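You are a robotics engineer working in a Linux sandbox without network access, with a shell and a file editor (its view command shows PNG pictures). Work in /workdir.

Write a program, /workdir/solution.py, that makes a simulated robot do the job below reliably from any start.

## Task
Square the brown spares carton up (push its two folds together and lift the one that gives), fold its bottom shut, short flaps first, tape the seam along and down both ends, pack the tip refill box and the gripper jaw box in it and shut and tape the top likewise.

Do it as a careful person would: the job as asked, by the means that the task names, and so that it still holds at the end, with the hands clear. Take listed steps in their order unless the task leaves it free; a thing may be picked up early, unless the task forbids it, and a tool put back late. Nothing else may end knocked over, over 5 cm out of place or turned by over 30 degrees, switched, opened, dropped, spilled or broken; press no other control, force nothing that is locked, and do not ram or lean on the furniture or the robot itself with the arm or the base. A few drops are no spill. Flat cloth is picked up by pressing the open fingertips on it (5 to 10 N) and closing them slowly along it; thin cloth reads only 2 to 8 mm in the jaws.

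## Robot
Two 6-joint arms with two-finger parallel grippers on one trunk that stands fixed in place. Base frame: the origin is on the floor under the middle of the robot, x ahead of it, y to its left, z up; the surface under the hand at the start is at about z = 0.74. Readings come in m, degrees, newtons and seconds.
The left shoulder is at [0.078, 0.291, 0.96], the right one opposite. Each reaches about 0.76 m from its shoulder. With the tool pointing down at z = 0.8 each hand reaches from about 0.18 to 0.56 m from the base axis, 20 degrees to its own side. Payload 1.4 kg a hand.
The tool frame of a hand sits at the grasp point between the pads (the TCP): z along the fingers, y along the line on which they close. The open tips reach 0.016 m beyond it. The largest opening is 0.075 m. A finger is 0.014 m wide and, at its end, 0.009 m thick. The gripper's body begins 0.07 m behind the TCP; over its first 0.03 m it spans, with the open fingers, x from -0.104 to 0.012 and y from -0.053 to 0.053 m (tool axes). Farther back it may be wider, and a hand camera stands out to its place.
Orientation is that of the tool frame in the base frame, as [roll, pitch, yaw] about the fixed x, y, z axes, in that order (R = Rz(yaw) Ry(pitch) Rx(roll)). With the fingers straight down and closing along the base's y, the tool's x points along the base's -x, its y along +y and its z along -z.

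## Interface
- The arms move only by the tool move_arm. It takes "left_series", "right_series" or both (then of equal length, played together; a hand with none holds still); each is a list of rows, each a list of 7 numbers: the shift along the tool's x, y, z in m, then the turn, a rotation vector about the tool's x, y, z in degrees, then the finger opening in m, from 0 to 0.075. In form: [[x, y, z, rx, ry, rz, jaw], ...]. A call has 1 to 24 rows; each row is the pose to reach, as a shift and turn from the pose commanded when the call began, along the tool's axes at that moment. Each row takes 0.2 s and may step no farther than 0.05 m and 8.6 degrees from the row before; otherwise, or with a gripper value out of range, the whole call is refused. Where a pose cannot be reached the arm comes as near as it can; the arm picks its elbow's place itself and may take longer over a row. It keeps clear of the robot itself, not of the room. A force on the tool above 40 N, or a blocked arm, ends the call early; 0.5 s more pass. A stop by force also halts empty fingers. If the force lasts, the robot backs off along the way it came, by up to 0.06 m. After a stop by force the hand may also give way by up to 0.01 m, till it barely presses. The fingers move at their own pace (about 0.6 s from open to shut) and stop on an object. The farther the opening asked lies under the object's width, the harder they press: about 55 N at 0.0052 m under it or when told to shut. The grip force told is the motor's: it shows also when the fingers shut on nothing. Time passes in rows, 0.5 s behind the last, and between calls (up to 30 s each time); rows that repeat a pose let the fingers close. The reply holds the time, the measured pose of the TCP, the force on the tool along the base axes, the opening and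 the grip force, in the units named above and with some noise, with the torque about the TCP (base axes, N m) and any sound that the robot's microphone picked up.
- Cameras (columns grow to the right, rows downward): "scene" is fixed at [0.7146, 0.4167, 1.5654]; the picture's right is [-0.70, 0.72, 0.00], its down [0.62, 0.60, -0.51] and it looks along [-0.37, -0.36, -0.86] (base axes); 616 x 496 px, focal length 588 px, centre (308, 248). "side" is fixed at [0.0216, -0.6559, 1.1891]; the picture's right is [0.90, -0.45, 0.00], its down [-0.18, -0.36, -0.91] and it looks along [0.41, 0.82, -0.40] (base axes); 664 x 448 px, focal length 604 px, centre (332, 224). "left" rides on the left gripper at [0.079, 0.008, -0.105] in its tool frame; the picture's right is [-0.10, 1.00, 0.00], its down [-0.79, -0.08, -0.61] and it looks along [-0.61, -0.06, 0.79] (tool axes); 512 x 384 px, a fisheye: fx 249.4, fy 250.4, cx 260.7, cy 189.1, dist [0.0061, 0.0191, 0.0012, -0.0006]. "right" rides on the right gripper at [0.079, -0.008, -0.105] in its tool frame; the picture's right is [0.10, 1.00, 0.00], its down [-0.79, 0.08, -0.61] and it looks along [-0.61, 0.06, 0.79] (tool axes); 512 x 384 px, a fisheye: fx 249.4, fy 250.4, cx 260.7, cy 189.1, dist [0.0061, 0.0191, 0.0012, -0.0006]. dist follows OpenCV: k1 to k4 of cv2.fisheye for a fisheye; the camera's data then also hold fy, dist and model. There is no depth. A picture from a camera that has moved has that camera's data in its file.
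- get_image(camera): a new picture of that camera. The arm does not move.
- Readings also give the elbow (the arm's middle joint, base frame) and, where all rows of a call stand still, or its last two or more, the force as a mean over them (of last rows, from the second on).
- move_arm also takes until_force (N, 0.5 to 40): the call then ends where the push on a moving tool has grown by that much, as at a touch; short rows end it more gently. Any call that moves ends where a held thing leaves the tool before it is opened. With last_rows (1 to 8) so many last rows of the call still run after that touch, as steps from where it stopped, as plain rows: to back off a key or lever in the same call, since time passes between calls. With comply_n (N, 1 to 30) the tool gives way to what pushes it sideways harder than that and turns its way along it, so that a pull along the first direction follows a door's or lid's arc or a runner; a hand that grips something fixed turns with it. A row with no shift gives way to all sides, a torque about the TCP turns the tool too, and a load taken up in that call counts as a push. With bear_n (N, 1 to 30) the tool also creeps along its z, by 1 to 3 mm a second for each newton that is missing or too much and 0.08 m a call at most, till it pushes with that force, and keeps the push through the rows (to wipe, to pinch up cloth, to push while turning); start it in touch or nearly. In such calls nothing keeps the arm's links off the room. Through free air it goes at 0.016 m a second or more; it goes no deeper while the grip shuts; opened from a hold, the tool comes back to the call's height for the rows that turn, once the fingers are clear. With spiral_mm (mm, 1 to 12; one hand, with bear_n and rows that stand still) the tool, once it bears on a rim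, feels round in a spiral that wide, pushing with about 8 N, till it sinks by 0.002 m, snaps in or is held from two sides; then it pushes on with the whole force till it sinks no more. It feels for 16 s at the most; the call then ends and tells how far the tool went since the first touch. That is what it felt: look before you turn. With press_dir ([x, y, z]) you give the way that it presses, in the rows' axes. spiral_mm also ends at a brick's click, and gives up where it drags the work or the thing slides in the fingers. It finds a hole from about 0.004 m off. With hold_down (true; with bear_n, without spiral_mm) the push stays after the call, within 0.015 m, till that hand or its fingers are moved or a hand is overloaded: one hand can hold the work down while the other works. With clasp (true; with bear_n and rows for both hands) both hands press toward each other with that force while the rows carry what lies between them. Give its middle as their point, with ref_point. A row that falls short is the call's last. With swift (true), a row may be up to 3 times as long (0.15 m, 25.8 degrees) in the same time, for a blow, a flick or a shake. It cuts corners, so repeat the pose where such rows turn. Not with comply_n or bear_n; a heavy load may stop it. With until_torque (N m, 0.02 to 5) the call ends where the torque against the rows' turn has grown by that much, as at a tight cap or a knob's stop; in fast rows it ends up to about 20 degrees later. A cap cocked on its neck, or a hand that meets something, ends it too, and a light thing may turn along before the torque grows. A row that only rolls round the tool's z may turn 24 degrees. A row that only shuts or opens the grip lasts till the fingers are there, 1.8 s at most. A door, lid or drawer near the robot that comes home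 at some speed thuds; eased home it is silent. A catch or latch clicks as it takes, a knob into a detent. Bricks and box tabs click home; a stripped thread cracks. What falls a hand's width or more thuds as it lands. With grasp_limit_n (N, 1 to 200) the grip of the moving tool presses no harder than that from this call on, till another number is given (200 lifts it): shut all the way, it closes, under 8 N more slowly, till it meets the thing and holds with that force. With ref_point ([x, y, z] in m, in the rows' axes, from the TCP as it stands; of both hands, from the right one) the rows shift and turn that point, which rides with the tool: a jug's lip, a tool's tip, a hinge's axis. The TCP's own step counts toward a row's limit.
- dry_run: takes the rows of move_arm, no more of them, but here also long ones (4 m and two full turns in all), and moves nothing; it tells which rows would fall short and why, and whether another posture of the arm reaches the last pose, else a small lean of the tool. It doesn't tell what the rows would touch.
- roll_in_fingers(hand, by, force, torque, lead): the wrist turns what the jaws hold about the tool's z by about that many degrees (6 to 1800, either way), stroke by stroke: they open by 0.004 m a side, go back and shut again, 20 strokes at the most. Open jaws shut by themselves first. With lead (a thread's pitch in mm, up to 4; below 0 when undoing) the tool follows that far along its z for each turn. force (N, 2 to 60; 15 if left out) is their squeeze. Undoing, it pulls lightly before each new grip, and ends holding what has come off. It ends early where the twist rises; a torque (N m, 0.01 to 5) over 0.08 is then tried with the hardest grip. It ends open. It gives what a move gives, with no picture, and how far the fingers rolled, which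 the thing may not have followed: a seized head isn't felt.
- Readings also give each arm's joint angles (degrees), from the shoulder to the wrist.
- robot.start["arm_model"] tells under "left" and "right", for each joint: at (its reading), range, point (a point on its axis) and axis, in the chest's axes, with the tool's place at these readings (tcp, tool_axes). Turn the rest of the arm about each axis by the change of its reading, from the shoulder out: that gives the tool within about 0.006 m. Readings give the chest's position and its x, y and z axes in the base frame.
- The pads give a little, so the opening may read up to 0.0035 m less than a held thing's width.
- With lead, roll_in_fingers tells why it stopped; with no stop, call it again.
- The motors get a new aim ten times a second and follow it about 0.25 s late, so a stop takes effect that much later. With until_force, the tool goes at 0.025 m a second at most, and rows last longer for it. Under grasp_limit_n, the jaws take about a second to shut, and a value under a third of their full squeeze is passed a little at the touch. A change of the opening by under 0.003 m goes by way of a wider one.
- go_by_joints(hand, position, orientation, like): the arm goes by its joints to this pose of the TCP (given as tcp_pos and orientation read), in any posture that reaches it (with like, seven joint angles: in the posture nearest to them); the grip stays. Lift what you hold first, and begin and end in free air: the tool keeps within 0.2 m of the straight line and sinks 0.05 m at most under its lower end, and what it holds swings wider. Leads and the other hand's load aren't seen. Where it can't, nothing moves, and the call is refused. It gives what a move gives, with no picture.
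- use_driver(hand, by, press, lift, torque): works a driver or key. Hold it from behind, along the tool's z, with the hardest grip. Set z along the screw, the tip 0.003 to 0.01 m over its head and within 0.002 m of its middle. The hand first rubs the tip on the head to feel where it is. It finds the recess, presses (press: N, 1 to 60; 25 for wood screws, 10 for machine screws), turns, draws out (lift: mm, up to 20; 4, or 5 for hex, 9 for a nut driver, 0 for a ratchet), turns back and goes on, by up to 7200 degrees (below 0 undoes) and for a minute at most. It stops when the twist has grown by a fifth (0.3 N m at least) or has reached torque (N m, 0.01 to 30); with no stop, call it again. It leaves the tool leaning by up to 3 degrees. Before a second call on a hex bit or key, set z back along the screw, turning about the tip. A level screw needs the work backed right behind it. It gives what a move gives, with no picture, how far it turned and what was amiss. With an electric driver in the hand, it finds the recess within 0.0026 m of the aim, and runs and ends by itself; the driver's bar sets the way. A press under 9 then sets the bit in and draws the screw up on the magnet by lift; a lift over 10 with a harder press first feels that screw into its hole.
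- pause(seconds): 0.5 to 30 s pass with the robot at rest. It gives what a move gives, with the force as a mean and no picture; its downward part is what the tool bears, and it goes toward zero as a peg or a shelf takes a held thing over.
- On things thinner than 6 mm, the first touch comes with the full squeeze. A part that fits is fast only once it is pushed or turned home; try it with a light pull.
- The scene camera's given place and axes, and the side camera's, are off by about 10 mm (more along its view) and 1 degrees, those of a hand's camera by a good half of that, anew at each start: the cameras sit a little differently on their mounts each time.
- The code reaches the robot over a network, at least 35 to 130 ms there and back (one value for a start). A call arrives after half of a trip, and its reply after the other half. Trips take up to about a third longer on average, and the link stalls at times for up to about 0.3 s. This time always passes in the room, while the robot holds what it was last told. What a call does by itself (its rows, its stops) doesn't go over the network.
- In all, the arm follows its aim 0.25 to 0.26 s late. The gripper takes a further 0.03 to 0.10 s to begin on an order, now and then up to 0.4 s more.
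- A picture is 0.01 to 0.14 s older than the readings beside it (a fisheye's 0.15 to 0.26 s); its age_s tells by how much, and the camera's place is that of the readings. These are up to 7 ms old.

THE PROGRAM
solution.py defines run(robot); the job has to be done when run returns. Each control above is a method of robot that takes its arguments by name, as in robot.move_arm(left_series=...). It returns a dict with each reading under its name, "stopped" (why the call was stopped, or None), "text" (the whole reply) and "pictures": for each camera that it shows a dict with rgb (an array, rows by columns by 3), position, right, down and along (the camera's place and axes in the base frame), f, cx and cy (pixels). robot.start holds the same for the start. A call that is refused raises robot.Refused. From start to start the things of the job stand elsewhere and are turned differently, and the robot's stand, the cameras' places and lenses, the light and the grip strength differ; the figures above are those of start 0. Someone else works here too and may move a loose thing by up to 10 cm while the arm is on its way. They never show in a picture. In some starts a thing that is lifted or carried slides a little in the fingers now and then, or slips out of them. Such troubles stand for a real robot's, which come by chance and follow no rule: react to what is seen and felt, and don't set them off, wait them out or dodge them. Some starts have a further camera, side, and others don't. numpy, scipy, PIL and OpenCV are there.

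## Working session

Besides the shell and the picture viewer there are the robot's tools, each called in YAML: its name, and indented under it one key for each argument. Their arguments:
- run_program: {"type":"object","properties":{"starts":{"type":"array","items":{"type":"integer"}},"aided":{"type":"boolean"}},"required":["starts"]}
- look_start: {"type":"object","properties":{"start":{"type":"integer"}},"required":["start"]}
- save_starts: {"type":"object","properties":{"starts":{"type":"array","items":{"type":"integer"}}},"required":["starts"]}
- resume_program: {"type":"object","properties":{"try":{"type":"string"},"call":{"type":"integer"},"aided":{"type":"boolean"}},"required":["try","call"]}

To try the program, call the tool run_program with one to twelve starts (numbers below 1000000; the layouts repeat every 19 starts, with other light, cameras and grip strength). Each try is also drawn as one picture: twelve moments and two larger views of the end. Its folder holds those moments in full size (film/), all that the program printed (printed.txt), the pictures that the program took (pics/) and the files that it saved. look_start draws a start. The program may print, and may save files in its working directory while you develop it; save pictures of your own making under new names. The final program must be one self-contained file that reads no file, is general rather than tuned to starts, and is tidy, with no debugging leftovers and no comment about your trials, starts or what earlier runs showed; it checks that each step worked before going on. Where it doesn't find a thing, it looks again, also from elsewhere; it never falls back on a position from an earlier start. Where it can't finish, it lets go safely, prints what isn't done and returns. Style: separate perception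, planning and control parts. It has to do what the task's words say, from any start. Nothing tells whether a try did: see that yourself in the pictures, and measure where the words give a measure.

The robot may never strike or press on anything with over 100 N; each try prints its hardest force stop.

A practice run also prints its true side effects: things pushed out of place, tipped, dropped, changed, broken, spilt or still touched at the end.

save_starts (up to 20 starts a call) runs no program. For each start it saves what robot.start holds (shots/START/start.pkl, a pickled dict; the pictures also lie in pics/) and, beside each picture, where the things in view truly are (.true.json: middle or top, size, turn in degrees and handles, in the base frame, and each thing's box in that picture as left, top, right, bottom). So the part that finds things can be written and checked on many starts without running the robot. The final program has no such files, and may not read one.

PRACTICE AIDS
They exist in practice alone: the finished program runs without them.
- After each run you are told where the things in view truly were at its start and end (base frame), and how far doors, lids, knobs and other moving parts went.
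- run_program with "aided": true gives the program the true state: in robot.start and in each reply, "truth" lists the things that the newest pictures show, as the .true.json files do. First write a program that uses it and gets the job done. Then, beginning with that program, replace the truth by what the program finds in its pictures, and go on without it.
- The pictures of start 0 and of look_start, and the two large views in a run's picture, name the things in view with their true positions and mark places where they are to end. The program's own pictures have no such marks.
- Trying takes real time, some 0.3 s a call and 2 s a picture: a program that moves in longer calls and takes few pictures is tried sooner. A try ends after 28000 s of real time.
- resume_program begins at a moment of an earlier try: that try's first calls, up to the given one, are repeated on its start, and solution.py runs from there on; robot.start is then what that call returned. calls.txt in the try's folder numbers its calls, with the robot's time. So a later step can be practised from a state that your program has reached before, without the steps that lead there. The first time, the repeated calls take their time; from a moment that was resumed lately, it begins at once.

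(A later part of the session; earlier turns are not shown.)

```bash
cd /workdir; cat s/f_job.py
```

```text
# ======================================================================================================
# The job
# ======================================================================================================

CARTON, GUN, LEAFLET = 'carton', 'tape gun', 'leaflet'
REFILLS, JAWS = 'tip refill box', 'gripper jaw box'
WHOLE_TABLE = ((0.18, 0.9), (-0.7, 0.7))
HAUNTS = {CARTON: (WHOLE_TABLE, 60), LEAFLET: (((0.58, 0.85), (-0.3, 0.3)), 30)}    # where to search, and how far turned


class Failed(Exception):
    """The job can't be finished."""


class Workplace:
    """Keeps track of the things on the table by looking, and picks and places them."""

    def __init__(self, robot):
        self.rig = Rig(robot)
        self.arms = self.rig.arms
        self.cameras = Cameras(robot, self.arms)
        self.things, self.doubts, self.homes, self.unseen = {}, {}, {}, UNSEEN

    # -------------------------------------------------------------------------------------- knowing

    def others(self, *names):
        """All things but the named ones, where they are now."""
        for arm in self.arms.values():
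            if arm.load:
                self.things[arm.load.name] = self.things[arm.load.name].at(arm.T @ inv(arm.load.grasp), resting=False)
        return [thing for name, thing in self.things.items() if name not in names]

    def space(self, *names):
        """What the arms have to keep off; the named things and those in the hands don't count."""
        held = [arm.load.name for arm in self.arms.values() if arm.load]
        return Space(self.unseen + solids_of(self.others(*names, *held)))

    def expect(self, *guesses):
        """Notes how a thing may end up, the likeliest way first."""
        self.doubts[guesses[0].name] = [*guesses, self.things[guesses[0].name]]
        self.things[guesses[0].name] = guesses[0]

    def view(self, spots, choice=0, bearings=None):
        """Pictures from the scene camera and from the hands, each at a viewpoint for its spot."""
        space, aims = self.space(), {hand: at_rest(hand).T for hand in HANDS}
        for hand, spot in spots.items():
            other = self.arms[OTHER[hand]]
            other_arm = other.spheres(other.kinematics.solve(aims[other.name], RELAXED)[0], whole=True)
            views = viewpoints(self.arms[hand], np.asarray(spot), space, other_arm, self.cameras.mounts['scene'][:3, 3], bearings)
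            if views:
                aims[hand] = views[choice % len(views)]
        self.rig.travel(space, **aims)
        return [self.cameras.take(name) for name in ('scene', *spots)]

    def find(self, name, hands=HANDS, pictures=()):
        """Looks for a thing from more and more viewpoints, where it is expected and else all over the table."""
        guesses, pictures = self.doubts.get(name, [self.things[name]]), list(pictures)
        spot = guesses[0].T[:3, 3]
        for choice in range(4):
            if choice or not pictures:
                wide = Y * 0.12 * max(choice - 1, 0)
                pictures += self.view({hand: spot + SIDE[hand] * wide for hand in hands}, choice)
            thing, verdict = locate(pictures, guesses, self.others(name), *HAUNTS.get(name, [WHOLE_TABLE]))
            if verdict == 'seen':
                self.doubts.pop(name, None)
                self.things[name] = thing
                return thing
        raise Failed(f'the {name} is nowhere to be seen')

    def confirm(self, name, cameras=('scene', *HANDS), leeway=0.012):
        """Makes sure, from where the cameras stand, that a thing hasn't moved."""
        thing = self.things[name]
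        seen, verdict = locate([self.cameras.take(camera) for camera in cameras], [thing], self.others(name))
        self.things[name] = seen
        shift, turn = apart(seen.T, thing.T)
        if verdict == 'lost' or shift > leeway or turn > 500 * leeway:
            self.expect(seen)
            raise Interrupted(f'the {name} has moved')
        return seen

    def calibrate(self):
        """Finds the carton, and learns from it how the arms and the cameras differ from what they read."""
        self.things.setdefault(CARTON, Carton().laid(FLAT_PLACE, 2))
        self.find(CARTON, pictures=[self.cameras.take(name) for name in ('scene', *HANDS)])
        carton, space, sightings, scene = self.find(CARTON), self.space(), [], None
        for hand, arm in self.arms.items():
            self.rig.travel(space, **{OTHER[hand]: at_rest(OTHER[hand])})
            pictures = []
            for T in calibration_poses(arm, self.arms[OTHER[hand]], carton.T[:3, 3], space):
                self.rig.travel(space, **{hand: Aim(T, jaw=JAW_OPEN)})
                pictures.append(self.cameras.take(hand))
                sightings.append(sight(pictures[-1], carton, hand, arm.q))
                scene = scene or sight(self.cameras.take('scene'), carton, 'scene')
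            sightings.append(self.cameras.sight_fingers(hand, pictures))
        if apart(self.find(CARTON).T, carton.T)[0] > 0.008:
            raise Interrupted('the carton has moved')
        sightings = [seen for seen in [*sightings, scene] if seen]
        sighted = [seen.camera for seen in sightings]
        if min(map(sighted.count, HANDS)) < 6:
            raise Interrupted('the hands saw too little of the carton')
        offsets, mounts, self.things[CARTON] = calibrate(
            {hand: arm.kinematics for hand, arm in self.arms.items()}, self.cameras.mounts, sightings, carton)
        self.cameras.adopt(mounts, sighted)
        for hand, arm in self.arms.items():
            arm.set_offsets(offsets[hand])

    def survey(self):
        """Finds the other things."""
        pictures = []
        for x, y in ((0.4, 0.42), (0.6, 0.18)):
            pictures += self.view({hand: (x, y * SIDE[hand], TABLE) for hand in HANDS})
        for thing, x, y in ((leaflet(), 0.7, 0), (tape_gun(), 0.35, -0.4),
                            (Box(REFILLS, (0.135, 0.052, 0.042), 'yellow'), 0.5, 0.3),
                            (Box(JAWS, (0.125, 0.05, 0.036), 'blue'), 0.5, -0.3)):
            self.things[thing.name] = thing.at(shifted(thing.T, [x, y, 0]))
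            try:
                self.find(thing.name, pictures=pictures)
            except Failed:
                del self.things[thing.name]
                if thing.name != LEAFLET:
                    raise
        self.unseen = []

    # -------------------------------------------------------------------------------------- handling

    def hand_for(self, name):
        holders = [hand for hand, arm in self.arms.items() if arm.load and arm.load.name == name]
        return holders[0] if holders else 'left' if name != GUN and self.things[name].T[1, 3] > 0 else 'right'

    def go(self, hand, aim):
        """Takes one hand somewhere through free air, and the other out of its way."""
        self.rig.travel(self.space(), **{OTHER[hand]: at_rest(OTHER[hand]), hand: aim})

    def pick(self, hand, thing, grasp):
        """Takes a thing off the table with a grasp, which is the tool's pose in the thing's axes."""
        arm, rig, grip = self.arms[hand], self.rig, thing.grip
        self.things[thing.name] = thing
        self.go(hand, Aim(shifted(thing.T @ grasp, 0.06 * Z), jaw=grip.width + 0.028))
        T = self.confirm(thing.name, ('scene', hand), 0.015).T @ grasp
        self.expect(self.things[thing.name])
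        rig.move(**{hand: [shifted(T, 0.04 * Z), T]}, speed=0.07)
        if arm.error()[2] > 0.008:
            raise Interrupted(f'the fingers met the {thing.name}')
        rig.settle(hand)
        rig.move(**{hand: Aim(jaw=0)}, rows=8, grasp_limit_n=grip.force)
        if abs(arm.width - grip.width) > 0.007:
            raise Interrupted(f'the grasp of the {thing.name} failed')
        arm.load = Load(thing.name, grasp, grip, self.things[thing.name])
        self.homes.setdefault(thing.name, arm.load.origin)
        rig.move(**{hand: shifted(T, 0.05 * Z)}, speed=0.1)
        del self.doubts[thing.name]

    def measure_grasp(self, hand):
        """Looks at what a hand holds, which may have slid in the fingers."""
        arm, mount = self.arms[hand], self.cameras.mounts[hand]
        grasp = seen_grasp(self.cameras.take(hand), mount, self.things[arm.load.name], arm.load.grasp)
        arm.load = arm.load._replace(grasp=grasp)
        return grasp

    def release(self, hand, jaw):
        arm = self.arms[hand]
        arm.load = None
        self.rig.move(**{hand: Aim()})
        self.rig.move(**{hand: Aim(jaw=jaw)}, rows=5, grasp_limit_n=200)

    def put(self, hand, thing):
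        """Sets what a hand holds down on the table as this thing lies."""
        arm, rig = self.arms[hand], self.rig
        T = thing.T @ arm.load.grasp
        self.go(hand, shifted(T, 0.05 * Z))
        rig.move(**{hand: shifted(T, 0.015 * Z)}, speed=0.08)
        rig.settle(hand)
        rig.move(**{hand: T}, speed=0.03)
        self.expect(thing)
        self.release(hand, thing.grip.width + 0.025)
        rig.move(**{hand: shifted(T, 0.08 * Z)}, speed=0.1)
        self.find(thing.name, [hand], [self.cameras.take(name) for name in ('scene', hand)])

    def free_place(self, thing, grasp, taken, suits=lambda place: True):
        """The nearest place for a thing that is clear of the polygons taken and of the other things."""
        arm, space = self.arms[self.hand_for(thing.name)], self.space(thing.name)
        taken = taken + [(footprint(other), 0.02) for other in self.others(thing.name)]
        for place in parking_places(thing, taken, (0, 15, -15) if thing.name == GUN else range(-90, 91, 30)):
            if grasp_comfort(arm, place, grasp, space) > 8 and suits(place):
                return place
        raise Failed(f'there is no room for the {thing.name}')

    def shift(self, name, taken, suits=lambda place: True):
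        """Sets a thing elsewhere; the gun is turned as it first lay."""
        hand = self.hand_for(name)
        ease, thing, grasp = best_grasp(self.arms[hand], moving_grasps(self.things[name]), self.space(name))
        if ease < 0:
            raise Failed(f'the {name} is out of reach')
        place = self.free_place(self.homes.get(GUN, thing) if name == GUN else thing, grasp, taken, suits)
        self.pick(hand, thing, grasp)
        self.put(hand, place)

    def put_back(self, hand, taken=()):
        """Sets what a hand holds down near where it was taken."""
        load = self.arms[hand].load
        if load:
            self.put(hand, self.free_place(load.origin, load.grasp, list(taken)))

    def back_off(self):
        """Takes the pressure off and draws the hands back from what they touch; notes what has slipped from them."""
        self.rig.pause(1)
        for hand, arm in self.arms.items():
            if arm.load and arm.width < arm.load.grip.width / 2:
                self.others()
                self.expect(*self.things[arm.load.name].fallen())
                arm.load = None
            if not arm.load and arm.jaw < arm.width - 0.002:
                self.release(hand, arm.width + 0.015)
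        self.rig.move(Aim(), Aim(), speed=0.08)
        for hand, arm in self.arms.items():
            if self.space().gaps(arm.spheres(arm.q)).min() < 0.025:
                self.rig.move(**{hand: shifted(arm.aim, 0.03 * Z - 0.03 * arm.aim[:3, 2])}, speed=0.08)

    def attempt(self, step, tries=6):
        """Does a step. Where it is interrupted, it backs off, looks anew and goes on from what it sees."""
        for number in range(tries):
            try:
                if number:
                    self.back_off()
                    for name in list(self.doubts):
                        self.find(name, [hand for hand, arm in self.arms.items() if not arm.load])
                return step()
            except Interrupted as interruption:
                reason = interruption
        raise Failed(reason)


def near(T, place, shift=0.025, turn=7):
    return length((T - place)[:2, 3]) < shift and abs(wrapped(yaw_of(T) - yaw_of(place))) < turn


class Job(Workplace):
    """The steps of the job. Each begins from what was last seen, so that it can be done again."""

    def __init__(self, robot):
        super().__init__(robot)
        self.pushes, self.strip_laid, self.packed = 0, False, []

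    @property
    def carton(self):
        return self.things[CARTON]

    def steps(self):
        return [('find the carton', self.calibrate), ('find the other things', self.survey),
                ('square the carton up', self.square_up), ('stand it on its top', lambda: self.stand(1)),
                ('fold its bottom shut and tape it', self.close_end), ('turn the carton over', self.turn_over),
                (f'pack the {REFILLS}', lambda: self.pack(REFILLS, -0.025, -0.018, 6)),
                ('push it to one side', self.push_aside),
                (f'pack the {JAWS}', lambda: self.pack(JAWS, -0.02, 0.025, -11)),
                ('fold the top shut and tape it', self.close_end), ('take the hands away', self.withdraw)]

    def approach(self, left, right):
        """Takes the hands, emptied, next to the carton and makes sure that it is still there."""
        for hand, aim in zip(HANDS, (left, right)):
            if aim is not None:
                self.put_back(hand, [(WORK_AREA, 0)])
        self.rig.travel(self.space(), left, right)
        self.rig.settle(*HANDS)
        self.confirm(CARTON)

    def withdraw(self):
        self.rig.travel(self.space(), *map(at_rest, HANDS))

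    # -------------------------------------------------------------------------------------- squaring up

    def make_room(self):
        """Sets aside what lies where the hands and the carton will pass."""
        taken = [(WORK_AREA, 0), (footprint(self.carton, self.carton.laid(FLAT_PLACE, 2)), 0.03)]
        for name in (REFILLS, JAWS, GUN):
            if any(clearance(footprint(self.things[name]), polygon) < gap - 0.012 for polygon, gap in taken):
                self.shift(name, taken)

    def square_up(self):
        self.make_room()
        for _ in range(3):
            if self.carton.angles['wall'] < 10 and not near(self.carton.footing(), FLAT_PLACE, 0.018, 5):
                self.drag()
        if self.carton.angles['wall'] < 70:
            self.push_folds()
        if self.carton.angles['wall'] < 70:
            raise Interrupted('the carton did not open')

    def drag(self):
        """Slides the flat carton to where both hands reach its folds."""
        start, rig = self.carton.footing(), self.rig
        across = max((0, -0.03, -0.06, -0.09), key=lambda across: min(15, *(
            comfort(self.arms[hand], [dragging(footing, 0.03, 0, across)[k].T for footing in (start, FLAT_PLACE)])
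            for k, hand in enumerate(HANDS))))
        self.approach(*dragging(start, 0.04, 0, across))
        self.expect(self.carton.laid(FLAT_PLACE, 2))
        rig.move_both([dragging(start, 0.012, press, across) for press in (0, 6)], speed=0.05)
        straight = pose(start[:3, :3], (start + FLAT_PLACE)[:3, 3] / 2)
< truncated lines 300-437 >
...nge(3):
            if abs(self.carton.angles['wall'] - 90) < 4:
                return self.bring(FOLDING_PLACE)
            self.bring(FOLDING_PLACE, 0.05, 9)
            self.true_up(FOLDING_PLACE)
        raise Interrupted('the carton does not stay square')

    def true_up(self, goal):
        """Takes the open carton by its long flaps and slides it to a place with its walls square."""
        start, wall, rig = self.carton.rim(), self.carton.angles['wall'], self.rig
        end = shifted(goal, (start[2, 3] - TABLE) * Z)

        def aims(share, height, jaw):
            return [pinching(between(start, end, share), hand, height, jaw, wall + share * (91 - wall)) for hand in HANDS]

        self.approach(*aims(0, 0.05, 0.055))
        self.expect(self.carton.at(goal, angles={'wall': 90}))
        rig.move(*aims(0, 0, 0.055), speed=0.08)
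        rig.move(*aims(0, 0, 0), rows=5)
        rig.move_both([aims(share, 0.003, 0) for share in (0.3, 0.6, 1)], speed=0.06, turn=3)
        rig.move(*aims(1, 0, 0.05), rows=4)
        rig.move(*aims(1, 0.05, 0.05))
        self.find(CARTON)

    def turn_over(self):
        self.stand(-1)
        self.things[CARTON] = self.carton.renamed()

    # -------------------------------------------------------------------------------------- shutting an end

    def close_end(self):
        if not self.strip_laid:
            self.fold_flaps()
            self.tape()
        self.stow_gun()
        self.check_tape()

    def fold_flaps(self):
        if self.carton.flap('front') < 25 and min(map(self.carton.flap, HANDS)) < 70:
            self.set_square()
            self.fold_short_flaps()
        place = taping_place([self.things[LEAFLET]] if LEAFLET in self.things else [])
        for _ in range(3):
            if self.carton.flap('back') < 25 and not near(self.carton.T, place, 0.011, 3):
                self.swing(place)
        self.bring(place, 0.02, 5)
        if self.carton.flap('front') < 40:
            self.bend_front_flap()
        if self.carton.flap('back') < 40:
            self.bend_back_flap()

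    def fold_short_flaps(self):
        """Folds the short flaps far in, since they spring back by two fifths; boxes inside stop the left one early."""
        rim, rig = self.carton.rim(), self.rig
        first = {hand: self.carton.flap(hand) for hand in HANDS}
        last = {'left': 140 if self.packed else 165, 'right': 165}

        def aims(angle, push=0, gap=0.0):
            return [on_short_flap(rim, hand, np.clip(angle, first[hand], last[hand]), push, gap) for hand in HANDS]

        start = int(min(first.values()))
        self.approach(*aims(start, 0, 0.03))
        self.expect(*(self.carton.folded(left=left, right=right) for left, right in (
            (0.6 * last['left'], 97), (50, 97), (90, 50), (50, 50))))
        rig.move(*aims(start), speed=0.05)
        rig.move_both([aims(angle, 2) for angle in range(start + 15, 151, 15)] + [aims(160, 3), aims(165, 5)], speed=0.05)
        rig.pause(5)
        rig.move_both([aims(120), aims(90), aims(70), aims(70, 0, 0.03)], speed=0.08)
        if min(map(self.find(CARTON).flap, HANDS)) < 70:
            raise Interrupted('a short flap sprang back')

    def bend_front_flap(self):
        """Folds the front flap down once, while the left hand steadies the carton and keeps the short flap under."""
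        rim, rig, first = self.carton.rim(), self.rig, self.carton.flap('front')
        angles = np.linspace(first, 88, 7)

        def steady(pull=0):
            return astride_back_flap(rim, 0.0475, 0.003, 0.053, pull)

        self.approach(astride_back_flap(rim, 0.058, 0.10, 0.065), on_long_flap(rim, 'front', first, gap=0.03))
        self.expect(self.carton.folded(front=51), self.carton.folded(front=25))
        rig.move(astride_back_flap(rim, 0.058, 0.003, 0.065), on_long_flap(rim, 'front', first, gap=0.02), speed=0.08)
        rig.settle(*HANDS)
        rig.move(steady(), on_long_flap(rim, 'front', first), speed=0.04)
        rig.move([steady(6 * cos(a)) for a in angles], [on_long_flap(rim, 'front', a, 6) for a in angles], speed=0.04)
        rig.pause(4)
        rig.move([steady(1), steady()], [on_long_flap(rim, 'front', *place) for place in ((70, 3), (50, 0), (45, 0, 0.02))],
                 speed=0.06)
        rig.move([astride_back_flap(rim, 0.055, height, 0.065) for height in (0.003, 0.095)])
        if self.find(CARTON).flap('front') < 40:
            raise Interrupted('the front flap sprang back')

    def bend_back_flap(self):
        rim, rig, first = self.carton.rim(), self.rig, self.carton.flap('back')
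        angles = np.linspace(first, 88, 7)
        self.approach(on_long_flap(rim, 'back', first, gap=0.02), against_front_wall(rim, 0.02))
        self.expect(self.carton.folded(back=51), self.carton.folded(back=25))
        rig.move(on_long_flap(rim, 'back', first), against_front_wall(rim, 0), speed=0.04)
        rig.move([on_long_flap(rim, 'back', a, 6) for a in angles], [against_front_wall(rim, 0, 6 * cos(a)) for a in angles],
                 speed=0.04)
        rig.pause(4)
        rig.move([on_long_flap(rim, 'back', *place) for place in ((70, 3), (50, 0), (45, 0, 0.03))],
                 [against_front_wall(rim, *place) for place in ((0, 1), (0, 0), (0.04, 0))], speed=0.06)
        if self.find(CARTON).flap('back') < 40:
            raise Interrupted('the back flap sprang back')

    def on_seam(self, along, height, lean, forward=0.0, upward=0.0):
        """The right hand's aim for a place of the gun's roller and a force on it."""
        rim, grasp = self.carton.rim(), self.arms['right'].load.grasp
        return Aim(gun_on_seam(rim, along, height, lean) @ grasp, upward * Z - forward * rim[:3, 0], at=inv(grasp)[:3, 3])

    def take_gun(self):
        """Takes the gun as taping needs it held; where it lies badly for that, it is first laid anew."""
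        def ease(gun):
            return grasp_comfort(self.arms['right'], gun, gun_grasp(), self.space(GUN))

        if not self.arms['right'].load:
            if ease(self.things[GUN]) < 2:
                self.shift(GUN, [], lambda place: ease(place) > 8)
            self.pick('right', self.things[GUN], gun_grasp())

    def tape(self):
        """Holds the long flaps shut and lays one strip up the right wall, along the seam and down the left wall."""
        rig, gun = self.rig, self.on_seam
        self.take_gun()
        self.go('right', gun(0.145, 0.04, -8))
        rig.move(right=gun(0.145, 0.03, -8), speed=0.04)
        self.measure_grasp('right')
        rim = self.carton.rim()
        self.approach(on_both_flaps(rim, 50, height=0.03), None)
        self.expect(self.carton.folded(front=90, back=90))
        rig.move([on_both_flaps(rim, angle, 15 * sin(angle) * (angle > 50)) for angle in range(50, 91, 10)], speed=0.04)
        self.confirm(CARTON, ('scene', 'left'))
        rim, wall = self.carton.rim(), LONG / 2 + BOARD + ROLLER
        for push in (5.5, 7, 8.5):
            rig.heard()
            rig.move(right=[gun(0.138, -0.01, -8), gun(0.135, -0.046, -8)], speed=0.06)
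            rig.move(right=[gun(wall, -0.045, -8), gun(wall, -0.042, -8, push)], speed=0.04, hold=3)
            rig.move(right=gun(wall, -0.012, -8, push, 1), speed=0.03)
            if 'rip' in rig.heard():
                break
        rig.move(right=[gun(wall, -0.008, -8, 2, 1), gun(wall, 0.02, -8, 0, 1), gun(0.10, 0.02, -8),
                        gun(0.098, ROLLER, -8, 1, -8), gun(0.03, ROLLER, -18, 1.5, -8)], speed=0.04)
        held = self.arms['left'].aim
        rig.move(Aim(), speed=0.04)
        rig.move([shifted(held, rim[:3, :3] @ step) for step in ([-0.01, 0, 0.03], [-0.03, 0.08, 0.03])])
        rig.move(beside_seam(rim, -0.04, 0.095, 0.025), by_joints=True)
        rig.move(right=[gun(-0.04, ROLLER, 18, 1.5, -8), gun(-0.09, ROLLER, 47, 1.5, -8)], speed=0.04)
        rig.move([beside_seam(rim, -0.02, 0.055, 0.015), beside_seam(rim, -0.02, 0.043)], speed=0.08)
        rig.move(beside_seam(rim, -0.02, 0.043, press=15), speed=0.04)
        rig.move(right=[gun(-0.105, ROLLER, 47, 1.5, -7), gun(-0.108, ROLLER, 47, 1, -1), gun(-0.13, 0.01, 47, 1),
                        gun(-0.13, -0.014, 47), gun(-wall, -0.014, 47), gun(-wall, -0.014, 47, -5.5)], speed=0.04, hold=2)
        rig.move(right=gun(-wall, -0.042, 47, -5.5, -1), speed=0.03)
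        rig.heard()
        for lean in (38, 30, 20):
            rig.move(right=gun(-wall, -0.042, lean, -4), speed=0.04)
            if 'snap' in rig.heard():
                break
        self.strip_laid = True
        rig.move(right=[gun(-wall, -0.042, lean), gun(-0.136, -0.04, lean), gun(-0.138, -0.04, 35)], speed=0.06)
        rig.move([Aim(), shifted(self.arms['left'].aim, [-0.01, 0.01, 0.02])], speed=0.06)
        rig.travel(self.space(), at_rest('left'))
        rig.move(right=[gun(-0.138, 0.04, 30), gun(-0.05, 0.07, 0)], speed=0.1)

    def stow_gun(self):
        """Lays the gun where it was, or, while there is work to do, as near as leaves room for that."""
        place = self.free_place(self.homes[GUN], gun_grasp(), [] if self.packed else [(WORK_AREA, 0)])
        if self.arms['right'].load or not near(self.things[GUN].T, place.T, 0.03, 20):
            self.take_gun()
            self.put('right', place)
        if not near(self.things[GUN].T, place.T, 0.03, 20):
            raise Interrupted('the gun does not lie where it was put')

    def check_tape(self):
        """Looks whether the flaps stay shut and tape lies along the seam and down both ends."""
        pictures, spots = [], {hand: apply(self.carton.rim(), [-SIDE[hand] * LONG / 2, 0, -0.02]) for hand in HANDS}
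        self.expect(self.carton.folded(front=90, back=90), self.carton.folded(front=51, back=51))
        for choice in range(3):
            pictures += self.view(spots, choice, CLOSE_BEARINGS)
            shares = taped_shares(pictures, self.find(CARTON, pictures=pictures), self.others(CARTON))
            if (shares > 0.65).all():
                break
        self.strip_laid = False
        if min(self.carton.flap('front'), self.carton.flap('back')) < 80 or (shares <= 0.65).any():
            raise Interrupted('the tape did not take everywhere')

    # -------------------------------------------------------------------------------------- packing

    def splay(self):
        """Bends the short flaps outward, to make way for the hands."""
        rim, rig = self.carton.rim(), self.rig

        def aims(*place, **more):
            return [in_short_flap(rim, hand, *place, **more) for hand in HANDS]

        self.approach(*aims(0, gap=0.012, height=0.05))
        self.expect(self.carton.folded(left=-26, right=-26))
        rig.move(*aims(0, gap=0.012))
        rig.move_both([aims(angle, 3) for angle in (10, 25, 40, 55)], speed=0.04)
        rig.pause(4)
        rig.move_both([aims(25), aims(0), aims(0, height=0.06)], speed=0.06)
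        if max(map(self.find(CARTON).flap, HANDS)) > -12:
            raise Interrupted('a short flap sprang back')

    def open_wide(self):
        self.bring(FOLDING_PLACE)
        if max(map(self.carton.flap, HANDS)) > -12:
            self.splay()

    def take_box(self, name, along):
        """Takes a box as the carton needs it held; one that lies badly for that is first set elsewhere."""
        def grasp_of(box):
            hand = self.hand_for(name)
            return best_grasp(self.arms[hand], packing_grasps(box, hand, along), self.space(name))

        def suits(place):
            return all(grasp_of(place.nudged({axis: off}))[0] > 6 for axis, off in product('xy', (0.012, -0.012)))

        if grasp_of(self.things[name])[0] < 3:
            self.shift(name, [], suits)
        ease, box, grasp = grasp_of(self.things[name])
        if ease < 0:
            raise Interrupted(f'the {name} is out of reach')
        self.pick(self.hand_for(name), box, grasp)

    def pack(self, name, along, across, tilt):
        """Lays a box along one long wall; it goes in tilted, so that the hand keeps clear of that wall."""
        if name in self.packed:
            return
        self.open_wide()
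        hand, rig = self.hand_for(name), self.rig
        if not self.arms[hand].load:
            self.take_box(name, along)

        def inside(share, height, lean=0.0):
            pitch = np.interp(height, (0.12, 0.19), (0, 12))
            return in_carton(self.carton, self.things[name], hand, along, share * across, height, lean * tilt, pitch)

        self.go(hand, inside(0.3, 0.2) @ self.arms[hand].load.grasp)
        grasp = self.measure_grasp(hand)
        self.confirm(CARTON, ('scene', hand))
        rig.move(**{hand: [inside(0.3, 0.19) @ grasp, inside(0.4, 0.12, 0.3) @ grasp]}, speed=0.06)
        rig.settle(hand)
        rig.move(**{hand: [inside(0.75, 0.05, 1) @ grasp, inside(1, 0.002, 1) @ grasp]}, speed=0.04)
        self.things[name] = box = self.things[name].at(inside(1, 0))
        self.release(hand, box.size[1] + 0.006)
        rig.move(**{hand: [inside(0.75, 0.03, 1) @ grasp, inside(0.2, 0.10) @ grasp, inside(0, 0.17) @ grasp]}, speed=0.06)
        if not shows_inside(self.cameras.take(hand), self.carton, box):
            self.expect(*box.fallen())
            raise Interrupted(f'the {name} is not in the carton')
        self.packed.append(name)
        self.expect(self.carton)
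        self.find(CARTON)

    def push_aside(self):
        """Slides the first box against the near wall, which leaves room for the second and the fingers."""
        self.open_wide()
        self.approach(beside_box(self.carton, 'left', 0.008, 0.185, 0, pitch=10), at_rest('right'))

        def tips(*place, **more):
            return beside_box(self.carton, 'left', *place, **more)

        self.rig.move([tips(0.015, 0.1, -6), tips(0.025, 0.055, -10)], speed=0.08)
        self.rig.settle('left')
        self.rig.move([tips(0.025, 0.016, -10), tips(0.01, 0.016, -3), tips(-0.007, 0.016, 0)], speed=0.03)
        self.rig.move([tips(0.003, 0.02, 0), tips(0.003, 0.12, 0), tips(0.003, 0.185, 0, pitch=10)], speed=0.08)
        self.expect(self.carton)
        self.find(CARTON)

    # -------------------------------------------------------------------------------------- giving up

    def let_go(self):
        """Sets down what the hands hold and takes them away, as far as that can be done."""
        try:
            self.back_off()
            for hand in HANDS:
                self.put_back(hand)
            self.withdraw()
        except (Interrupted, Failed) as reason:
            print(f'The hands could not be cleared: {reason}.')


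def run(robot):
    job = Job(robot)
    steps = job.steps()
    for number, (_, step) in enumerate(steps):
        try:
            job.attempt(step)
        except Failed as reason:
            job.let_go()
            print(f'Gave up: {reason}. Not done: {"; ".join(text for text, _ in steps[number:])}.')
            return
    print('The carton is packed, shut and taped.')
```

```bash
cd /workdir; sed -n 298,440p s/f_job.py
```

```text
        rig.move_both([dragging(start, 0.012, press, across) for press in (0, 6)], speed=0.05)
        straight = pose(start[:3, :3], (start + FLAT_PLACE)[:3, 3] / 2)
        goal = shifted(FLAT_PLACE, 0.012 * unit((FLAT_PLACE - start)[:3, 3]))
        rig.move_both([dragging(footing, 0.012, 6, across) for footing in (straight, goal)], speed=0.05)
        rig.move_both([dragging(goal, height, 0, across) for height in (0.012, 0.06)], speed=0.08)
        self.find(CARTON)

    def push_folds(self):
        """Pushes the two folds together, lifts the right one, and takes it past square so that it springs back square.

        The fingers lean so that, resting on the table, their inner edges meet the folds at their hinges.
        """
        footing, wall, rig = self.carton.footing(), self.carton.angles['wall'], self.rig
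        u, (left_tilt, right_tilt) = footing[:3, 0], ((12, 30), (10, 33), (14, 28))[self.pushes % 3]
        fold = {'left': np.array([-LONG / 2, 0.004]), 'right': np.array([LONG / 2, 0.004]) + WIDE * np.array(
            [cos(wall), sin(wall)])}

        def left(along=0.0, height=0.0, force=NONE, tilt=left_tilt):
            height += 2 * FINGER_THICK * (sin(tilt) - sin(left_tilt))
            return Aim(edge_on(footing, 'left', *(fold['left'] + (along, height)), tilt), force, 0)

        def right(along=0.0, height=0.0, force=NONE):
            return Aim(edge_on(footing, 'right', *(fold['right'] + (along, height)), right_tilt), force, 0)

        def corner(angle, push, press):
            along = fold['left'][0] + LONG + WIDE * cos(angle)
            return Aim(edge_on(footing, 'right', along, 0.003 + WIDE * sin(angle), 29), -push * u - press * Z)

        def reached(axis):
            return [(arm.T - aim.T)[:3, 3] @ axis for arm, aim in zip(self.arms.values(), (left(), right()))]

        def note(index, axis):
            for hand, step in zip(HANDS, reached(axis)):
                fold[hand][index] += step

        self.approach(left(-0.02, 0.03, tilt=left_tilt + 25 * (wall > 10)), right(0.014, 0.03))
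        self.expect(*(self.carton.laid(footing, angle) for angle in (85, 60, 40, 20, 2)))
        self.pushes += 1
        if wall < 10:
            rig.move(left(-0.012, 0.012), right(0.012, 0.012), speed=0.08)
            rig.move(left(-0.01, 0, -2 * Z), right(0.01, 0, -2 * Z), speed=0.04)
            note(1, Z)
            for height in (0.0025, 0.004, 0.0055):
                rig.move([left(-0.01, height), left(0, height, 4 * u)],
                         [right(0.01, height + 0.001), right(0, height + 0.001, -4 * u)], speed=0.02)
                if np.subtract(*reached(u)) > 0:
                    break
            if not 0 < np.subtract(*reached(u)) < 0.02:
                raise Interrupted('the fingers missed the folds')
            note(0, u)
            rig.move([left(force=2 * u - 7 * Z), left(force=8 * u - 4 * Z)],
                     [right(force=-2 * u - 7 * Z), right(force=-8 * u - 4 * Z)], hold=1)
            note(0, u)
            note(1, Z)
            for push in (8, 16, 20, 24, 28, 31):
                rig.move(left(force=push * u - (2 + 0.1 * push) * Z), right(-0.0013, 0.03, 0.5 * Z - push * u), speed=0.04, hold=2)
                if reached(Z)[1] > 0.046 or np.subtract(*reached(u)) > 0.035:
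                    break
        else:
            rig.move([left(-0.02, tilt=30), left(force=-2 * Z, tilt=30)], [right(0.014), right()], speed=0.04)
        for angle, tilt, push, press in ((30, 13, 6, -1), (45, 15, 5, 0), (65, 25, 5, 1), (85, 38, 5, 3), (100, 46, 4, 8)):
            if angle > wall + 5:
                rig.move(left(force=(push - 1) * u - 2 * Z, tilt=max(tilt, 30 * (wall > 10))), corner(angle, push, press), speed=0.06)
                if length(self.arms['right'].error()) > 0.03:
                    raise Interrupted('the folds did not give')
        rig.move([left(-0.025, 0.015, tilt=46), left(-0.14, 0.08, tilt=38)])
        for angle, press in ((115, 7), (130, 5), (140, 5)):
            rig.move(right=corner(angle, 1, press), speed=0.05)
        rig.pause(3)
        for angle, press in ((115, 5), (90, 4)):
            rig.move(right=corner(angle, 0, press), speed=0.05)
        rig.move(right=shifted(self.arms['right'].aim, 0.03 * u + 0.04 * Z), speed=0.04)
        self.find(CARTON)

    # -------------------------------------------------------------------------------------- moving the carton

    def stand(self, upward):
        """Rolls the carton till its upper end points up (1) or down (-1)."""
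        for _ in range(4):
            if self.carton.T[2, 2] * upward > 0.5:
                return
            standing = abs(self.carton.T[2, 2]) > 0.5
            if standing or not can_roll(self.arms, self.carton):
                self.bring(shifted(FOLDING_PLACE, 0.035 * X))
            taped = self.carton.flap('front') > 80
            self.roll(shifted(FOLDING_PLACE, 0.045 * standing * X), 0.02 if taped and not standing else 0.01)
        raise Interrupted('the carton does not stand')

    def roll(self, goal, forward):
        aims, rolled = rolling(self.carton, goal, forward)
        rig = self.rig
        self.approach(*aims(0, 0.02, 0.025))
        self.expect(rolled, rolled.at(pose(rot(Y, 90) @ rolled.T[:3, :3], goal[:3, 3] + 0.15 * X)))
        rig.move(*aims(0, 0, 0.02))
        rig.settle(*HANDS)
        rig.move_both([aims(0, 0), aims(0, 0, squeeze=6)], speed=0.04)
        rig.move_both([aims(angle, 0.022, squeeze=6) for angle in range(0, 91, 15)], speed=0.08, turn=4)
        rig.move_both([aims(90, -0.002, squeeze=6), aims(90, 0)], speed=0.04)
        rig.move(*aims(90, 0, 0.022), speed=0.08)
        self.find(CARTON)

    def bring(self, place, *leeway):
        """Carries the carton to a place, in stages that the hands can follow."""
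        for _ in range(5):
            if near(self.carton.T, place, *leeway):
                return
            start = level([*self.carton.T[:2, 3], TABLE], yaw_of(self.carton.T))
            shift, turn = apart(start, place)
            self.carry(between(start, place, 1 / np.ceil(max(shift / 0.11, turn / 33))))
        raise Interrupted('the carton does not stay where it is put')

    def carry(self, goal):
        aims, rig = carrying(self.arms, self.carton, goal), self.rig
        self.approach(*aims(0, 0.02, 0.025))
        self.expect(self.carton.moved(goal))
        rig.move(*aims(0, 0, 0.02))
        rig.move_both([aims(0), aims(0, squeeze=5)], speed=0.04)
        rig.move_both([aims(share, 0.012, squeeze=5) for share in np.linspace(0, 1, 4)], speed=0.07, turn=3)
        rig.move_both([aims(1, -0.002, squeeze=5), aims(1)], speed=0.04)
        rig.move_both([aims(1, 0, 0.02), aims(1, 0.02, 0.025)], speed=0.1)
        self.find(CARTON)

    def swing(self, goal):
        """Slides the standing carton to a place by its upright back flap."""
        start, rig = self.carton.rim(), self.rig
        end = shifted(goal, (start[2, 3] - TABLE) * Z)
        self.approach(pinching(start, 'left', 0.05, 0.05), at_rest('right'))
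        self.expect(self.carton.at(goal))
        rig.move(pinching(start, 'left', 0, 0.05), speed=0.08)
        rig.settle('left')
        rig.move(pinching(start, 'left', 0, 0), rows=5)
        rig.move([pinching(between(start, end, k / 5), 'left', 0, 0) for k in range(1, 6)], speed=0.08, turn=4)
        rig.settle('left')
        rig.move(pinching(end, 'left', 0, 0.05), rows=4)
        rig.move(pinching(end, 'left', 0.05, 0.05))
        self.find(CARTON)

    def set_square(self):
        """Brings the carton before the robot. While both its ends are open, its walls give way easily."""
        for _ in range(3):
            if abs(self.carton.angles['wall'] - 90) < 4:
                return self.bring(FOLDING_PLACE)
            self.bring(FOLDING_PLACE, 0.05, 9)
```

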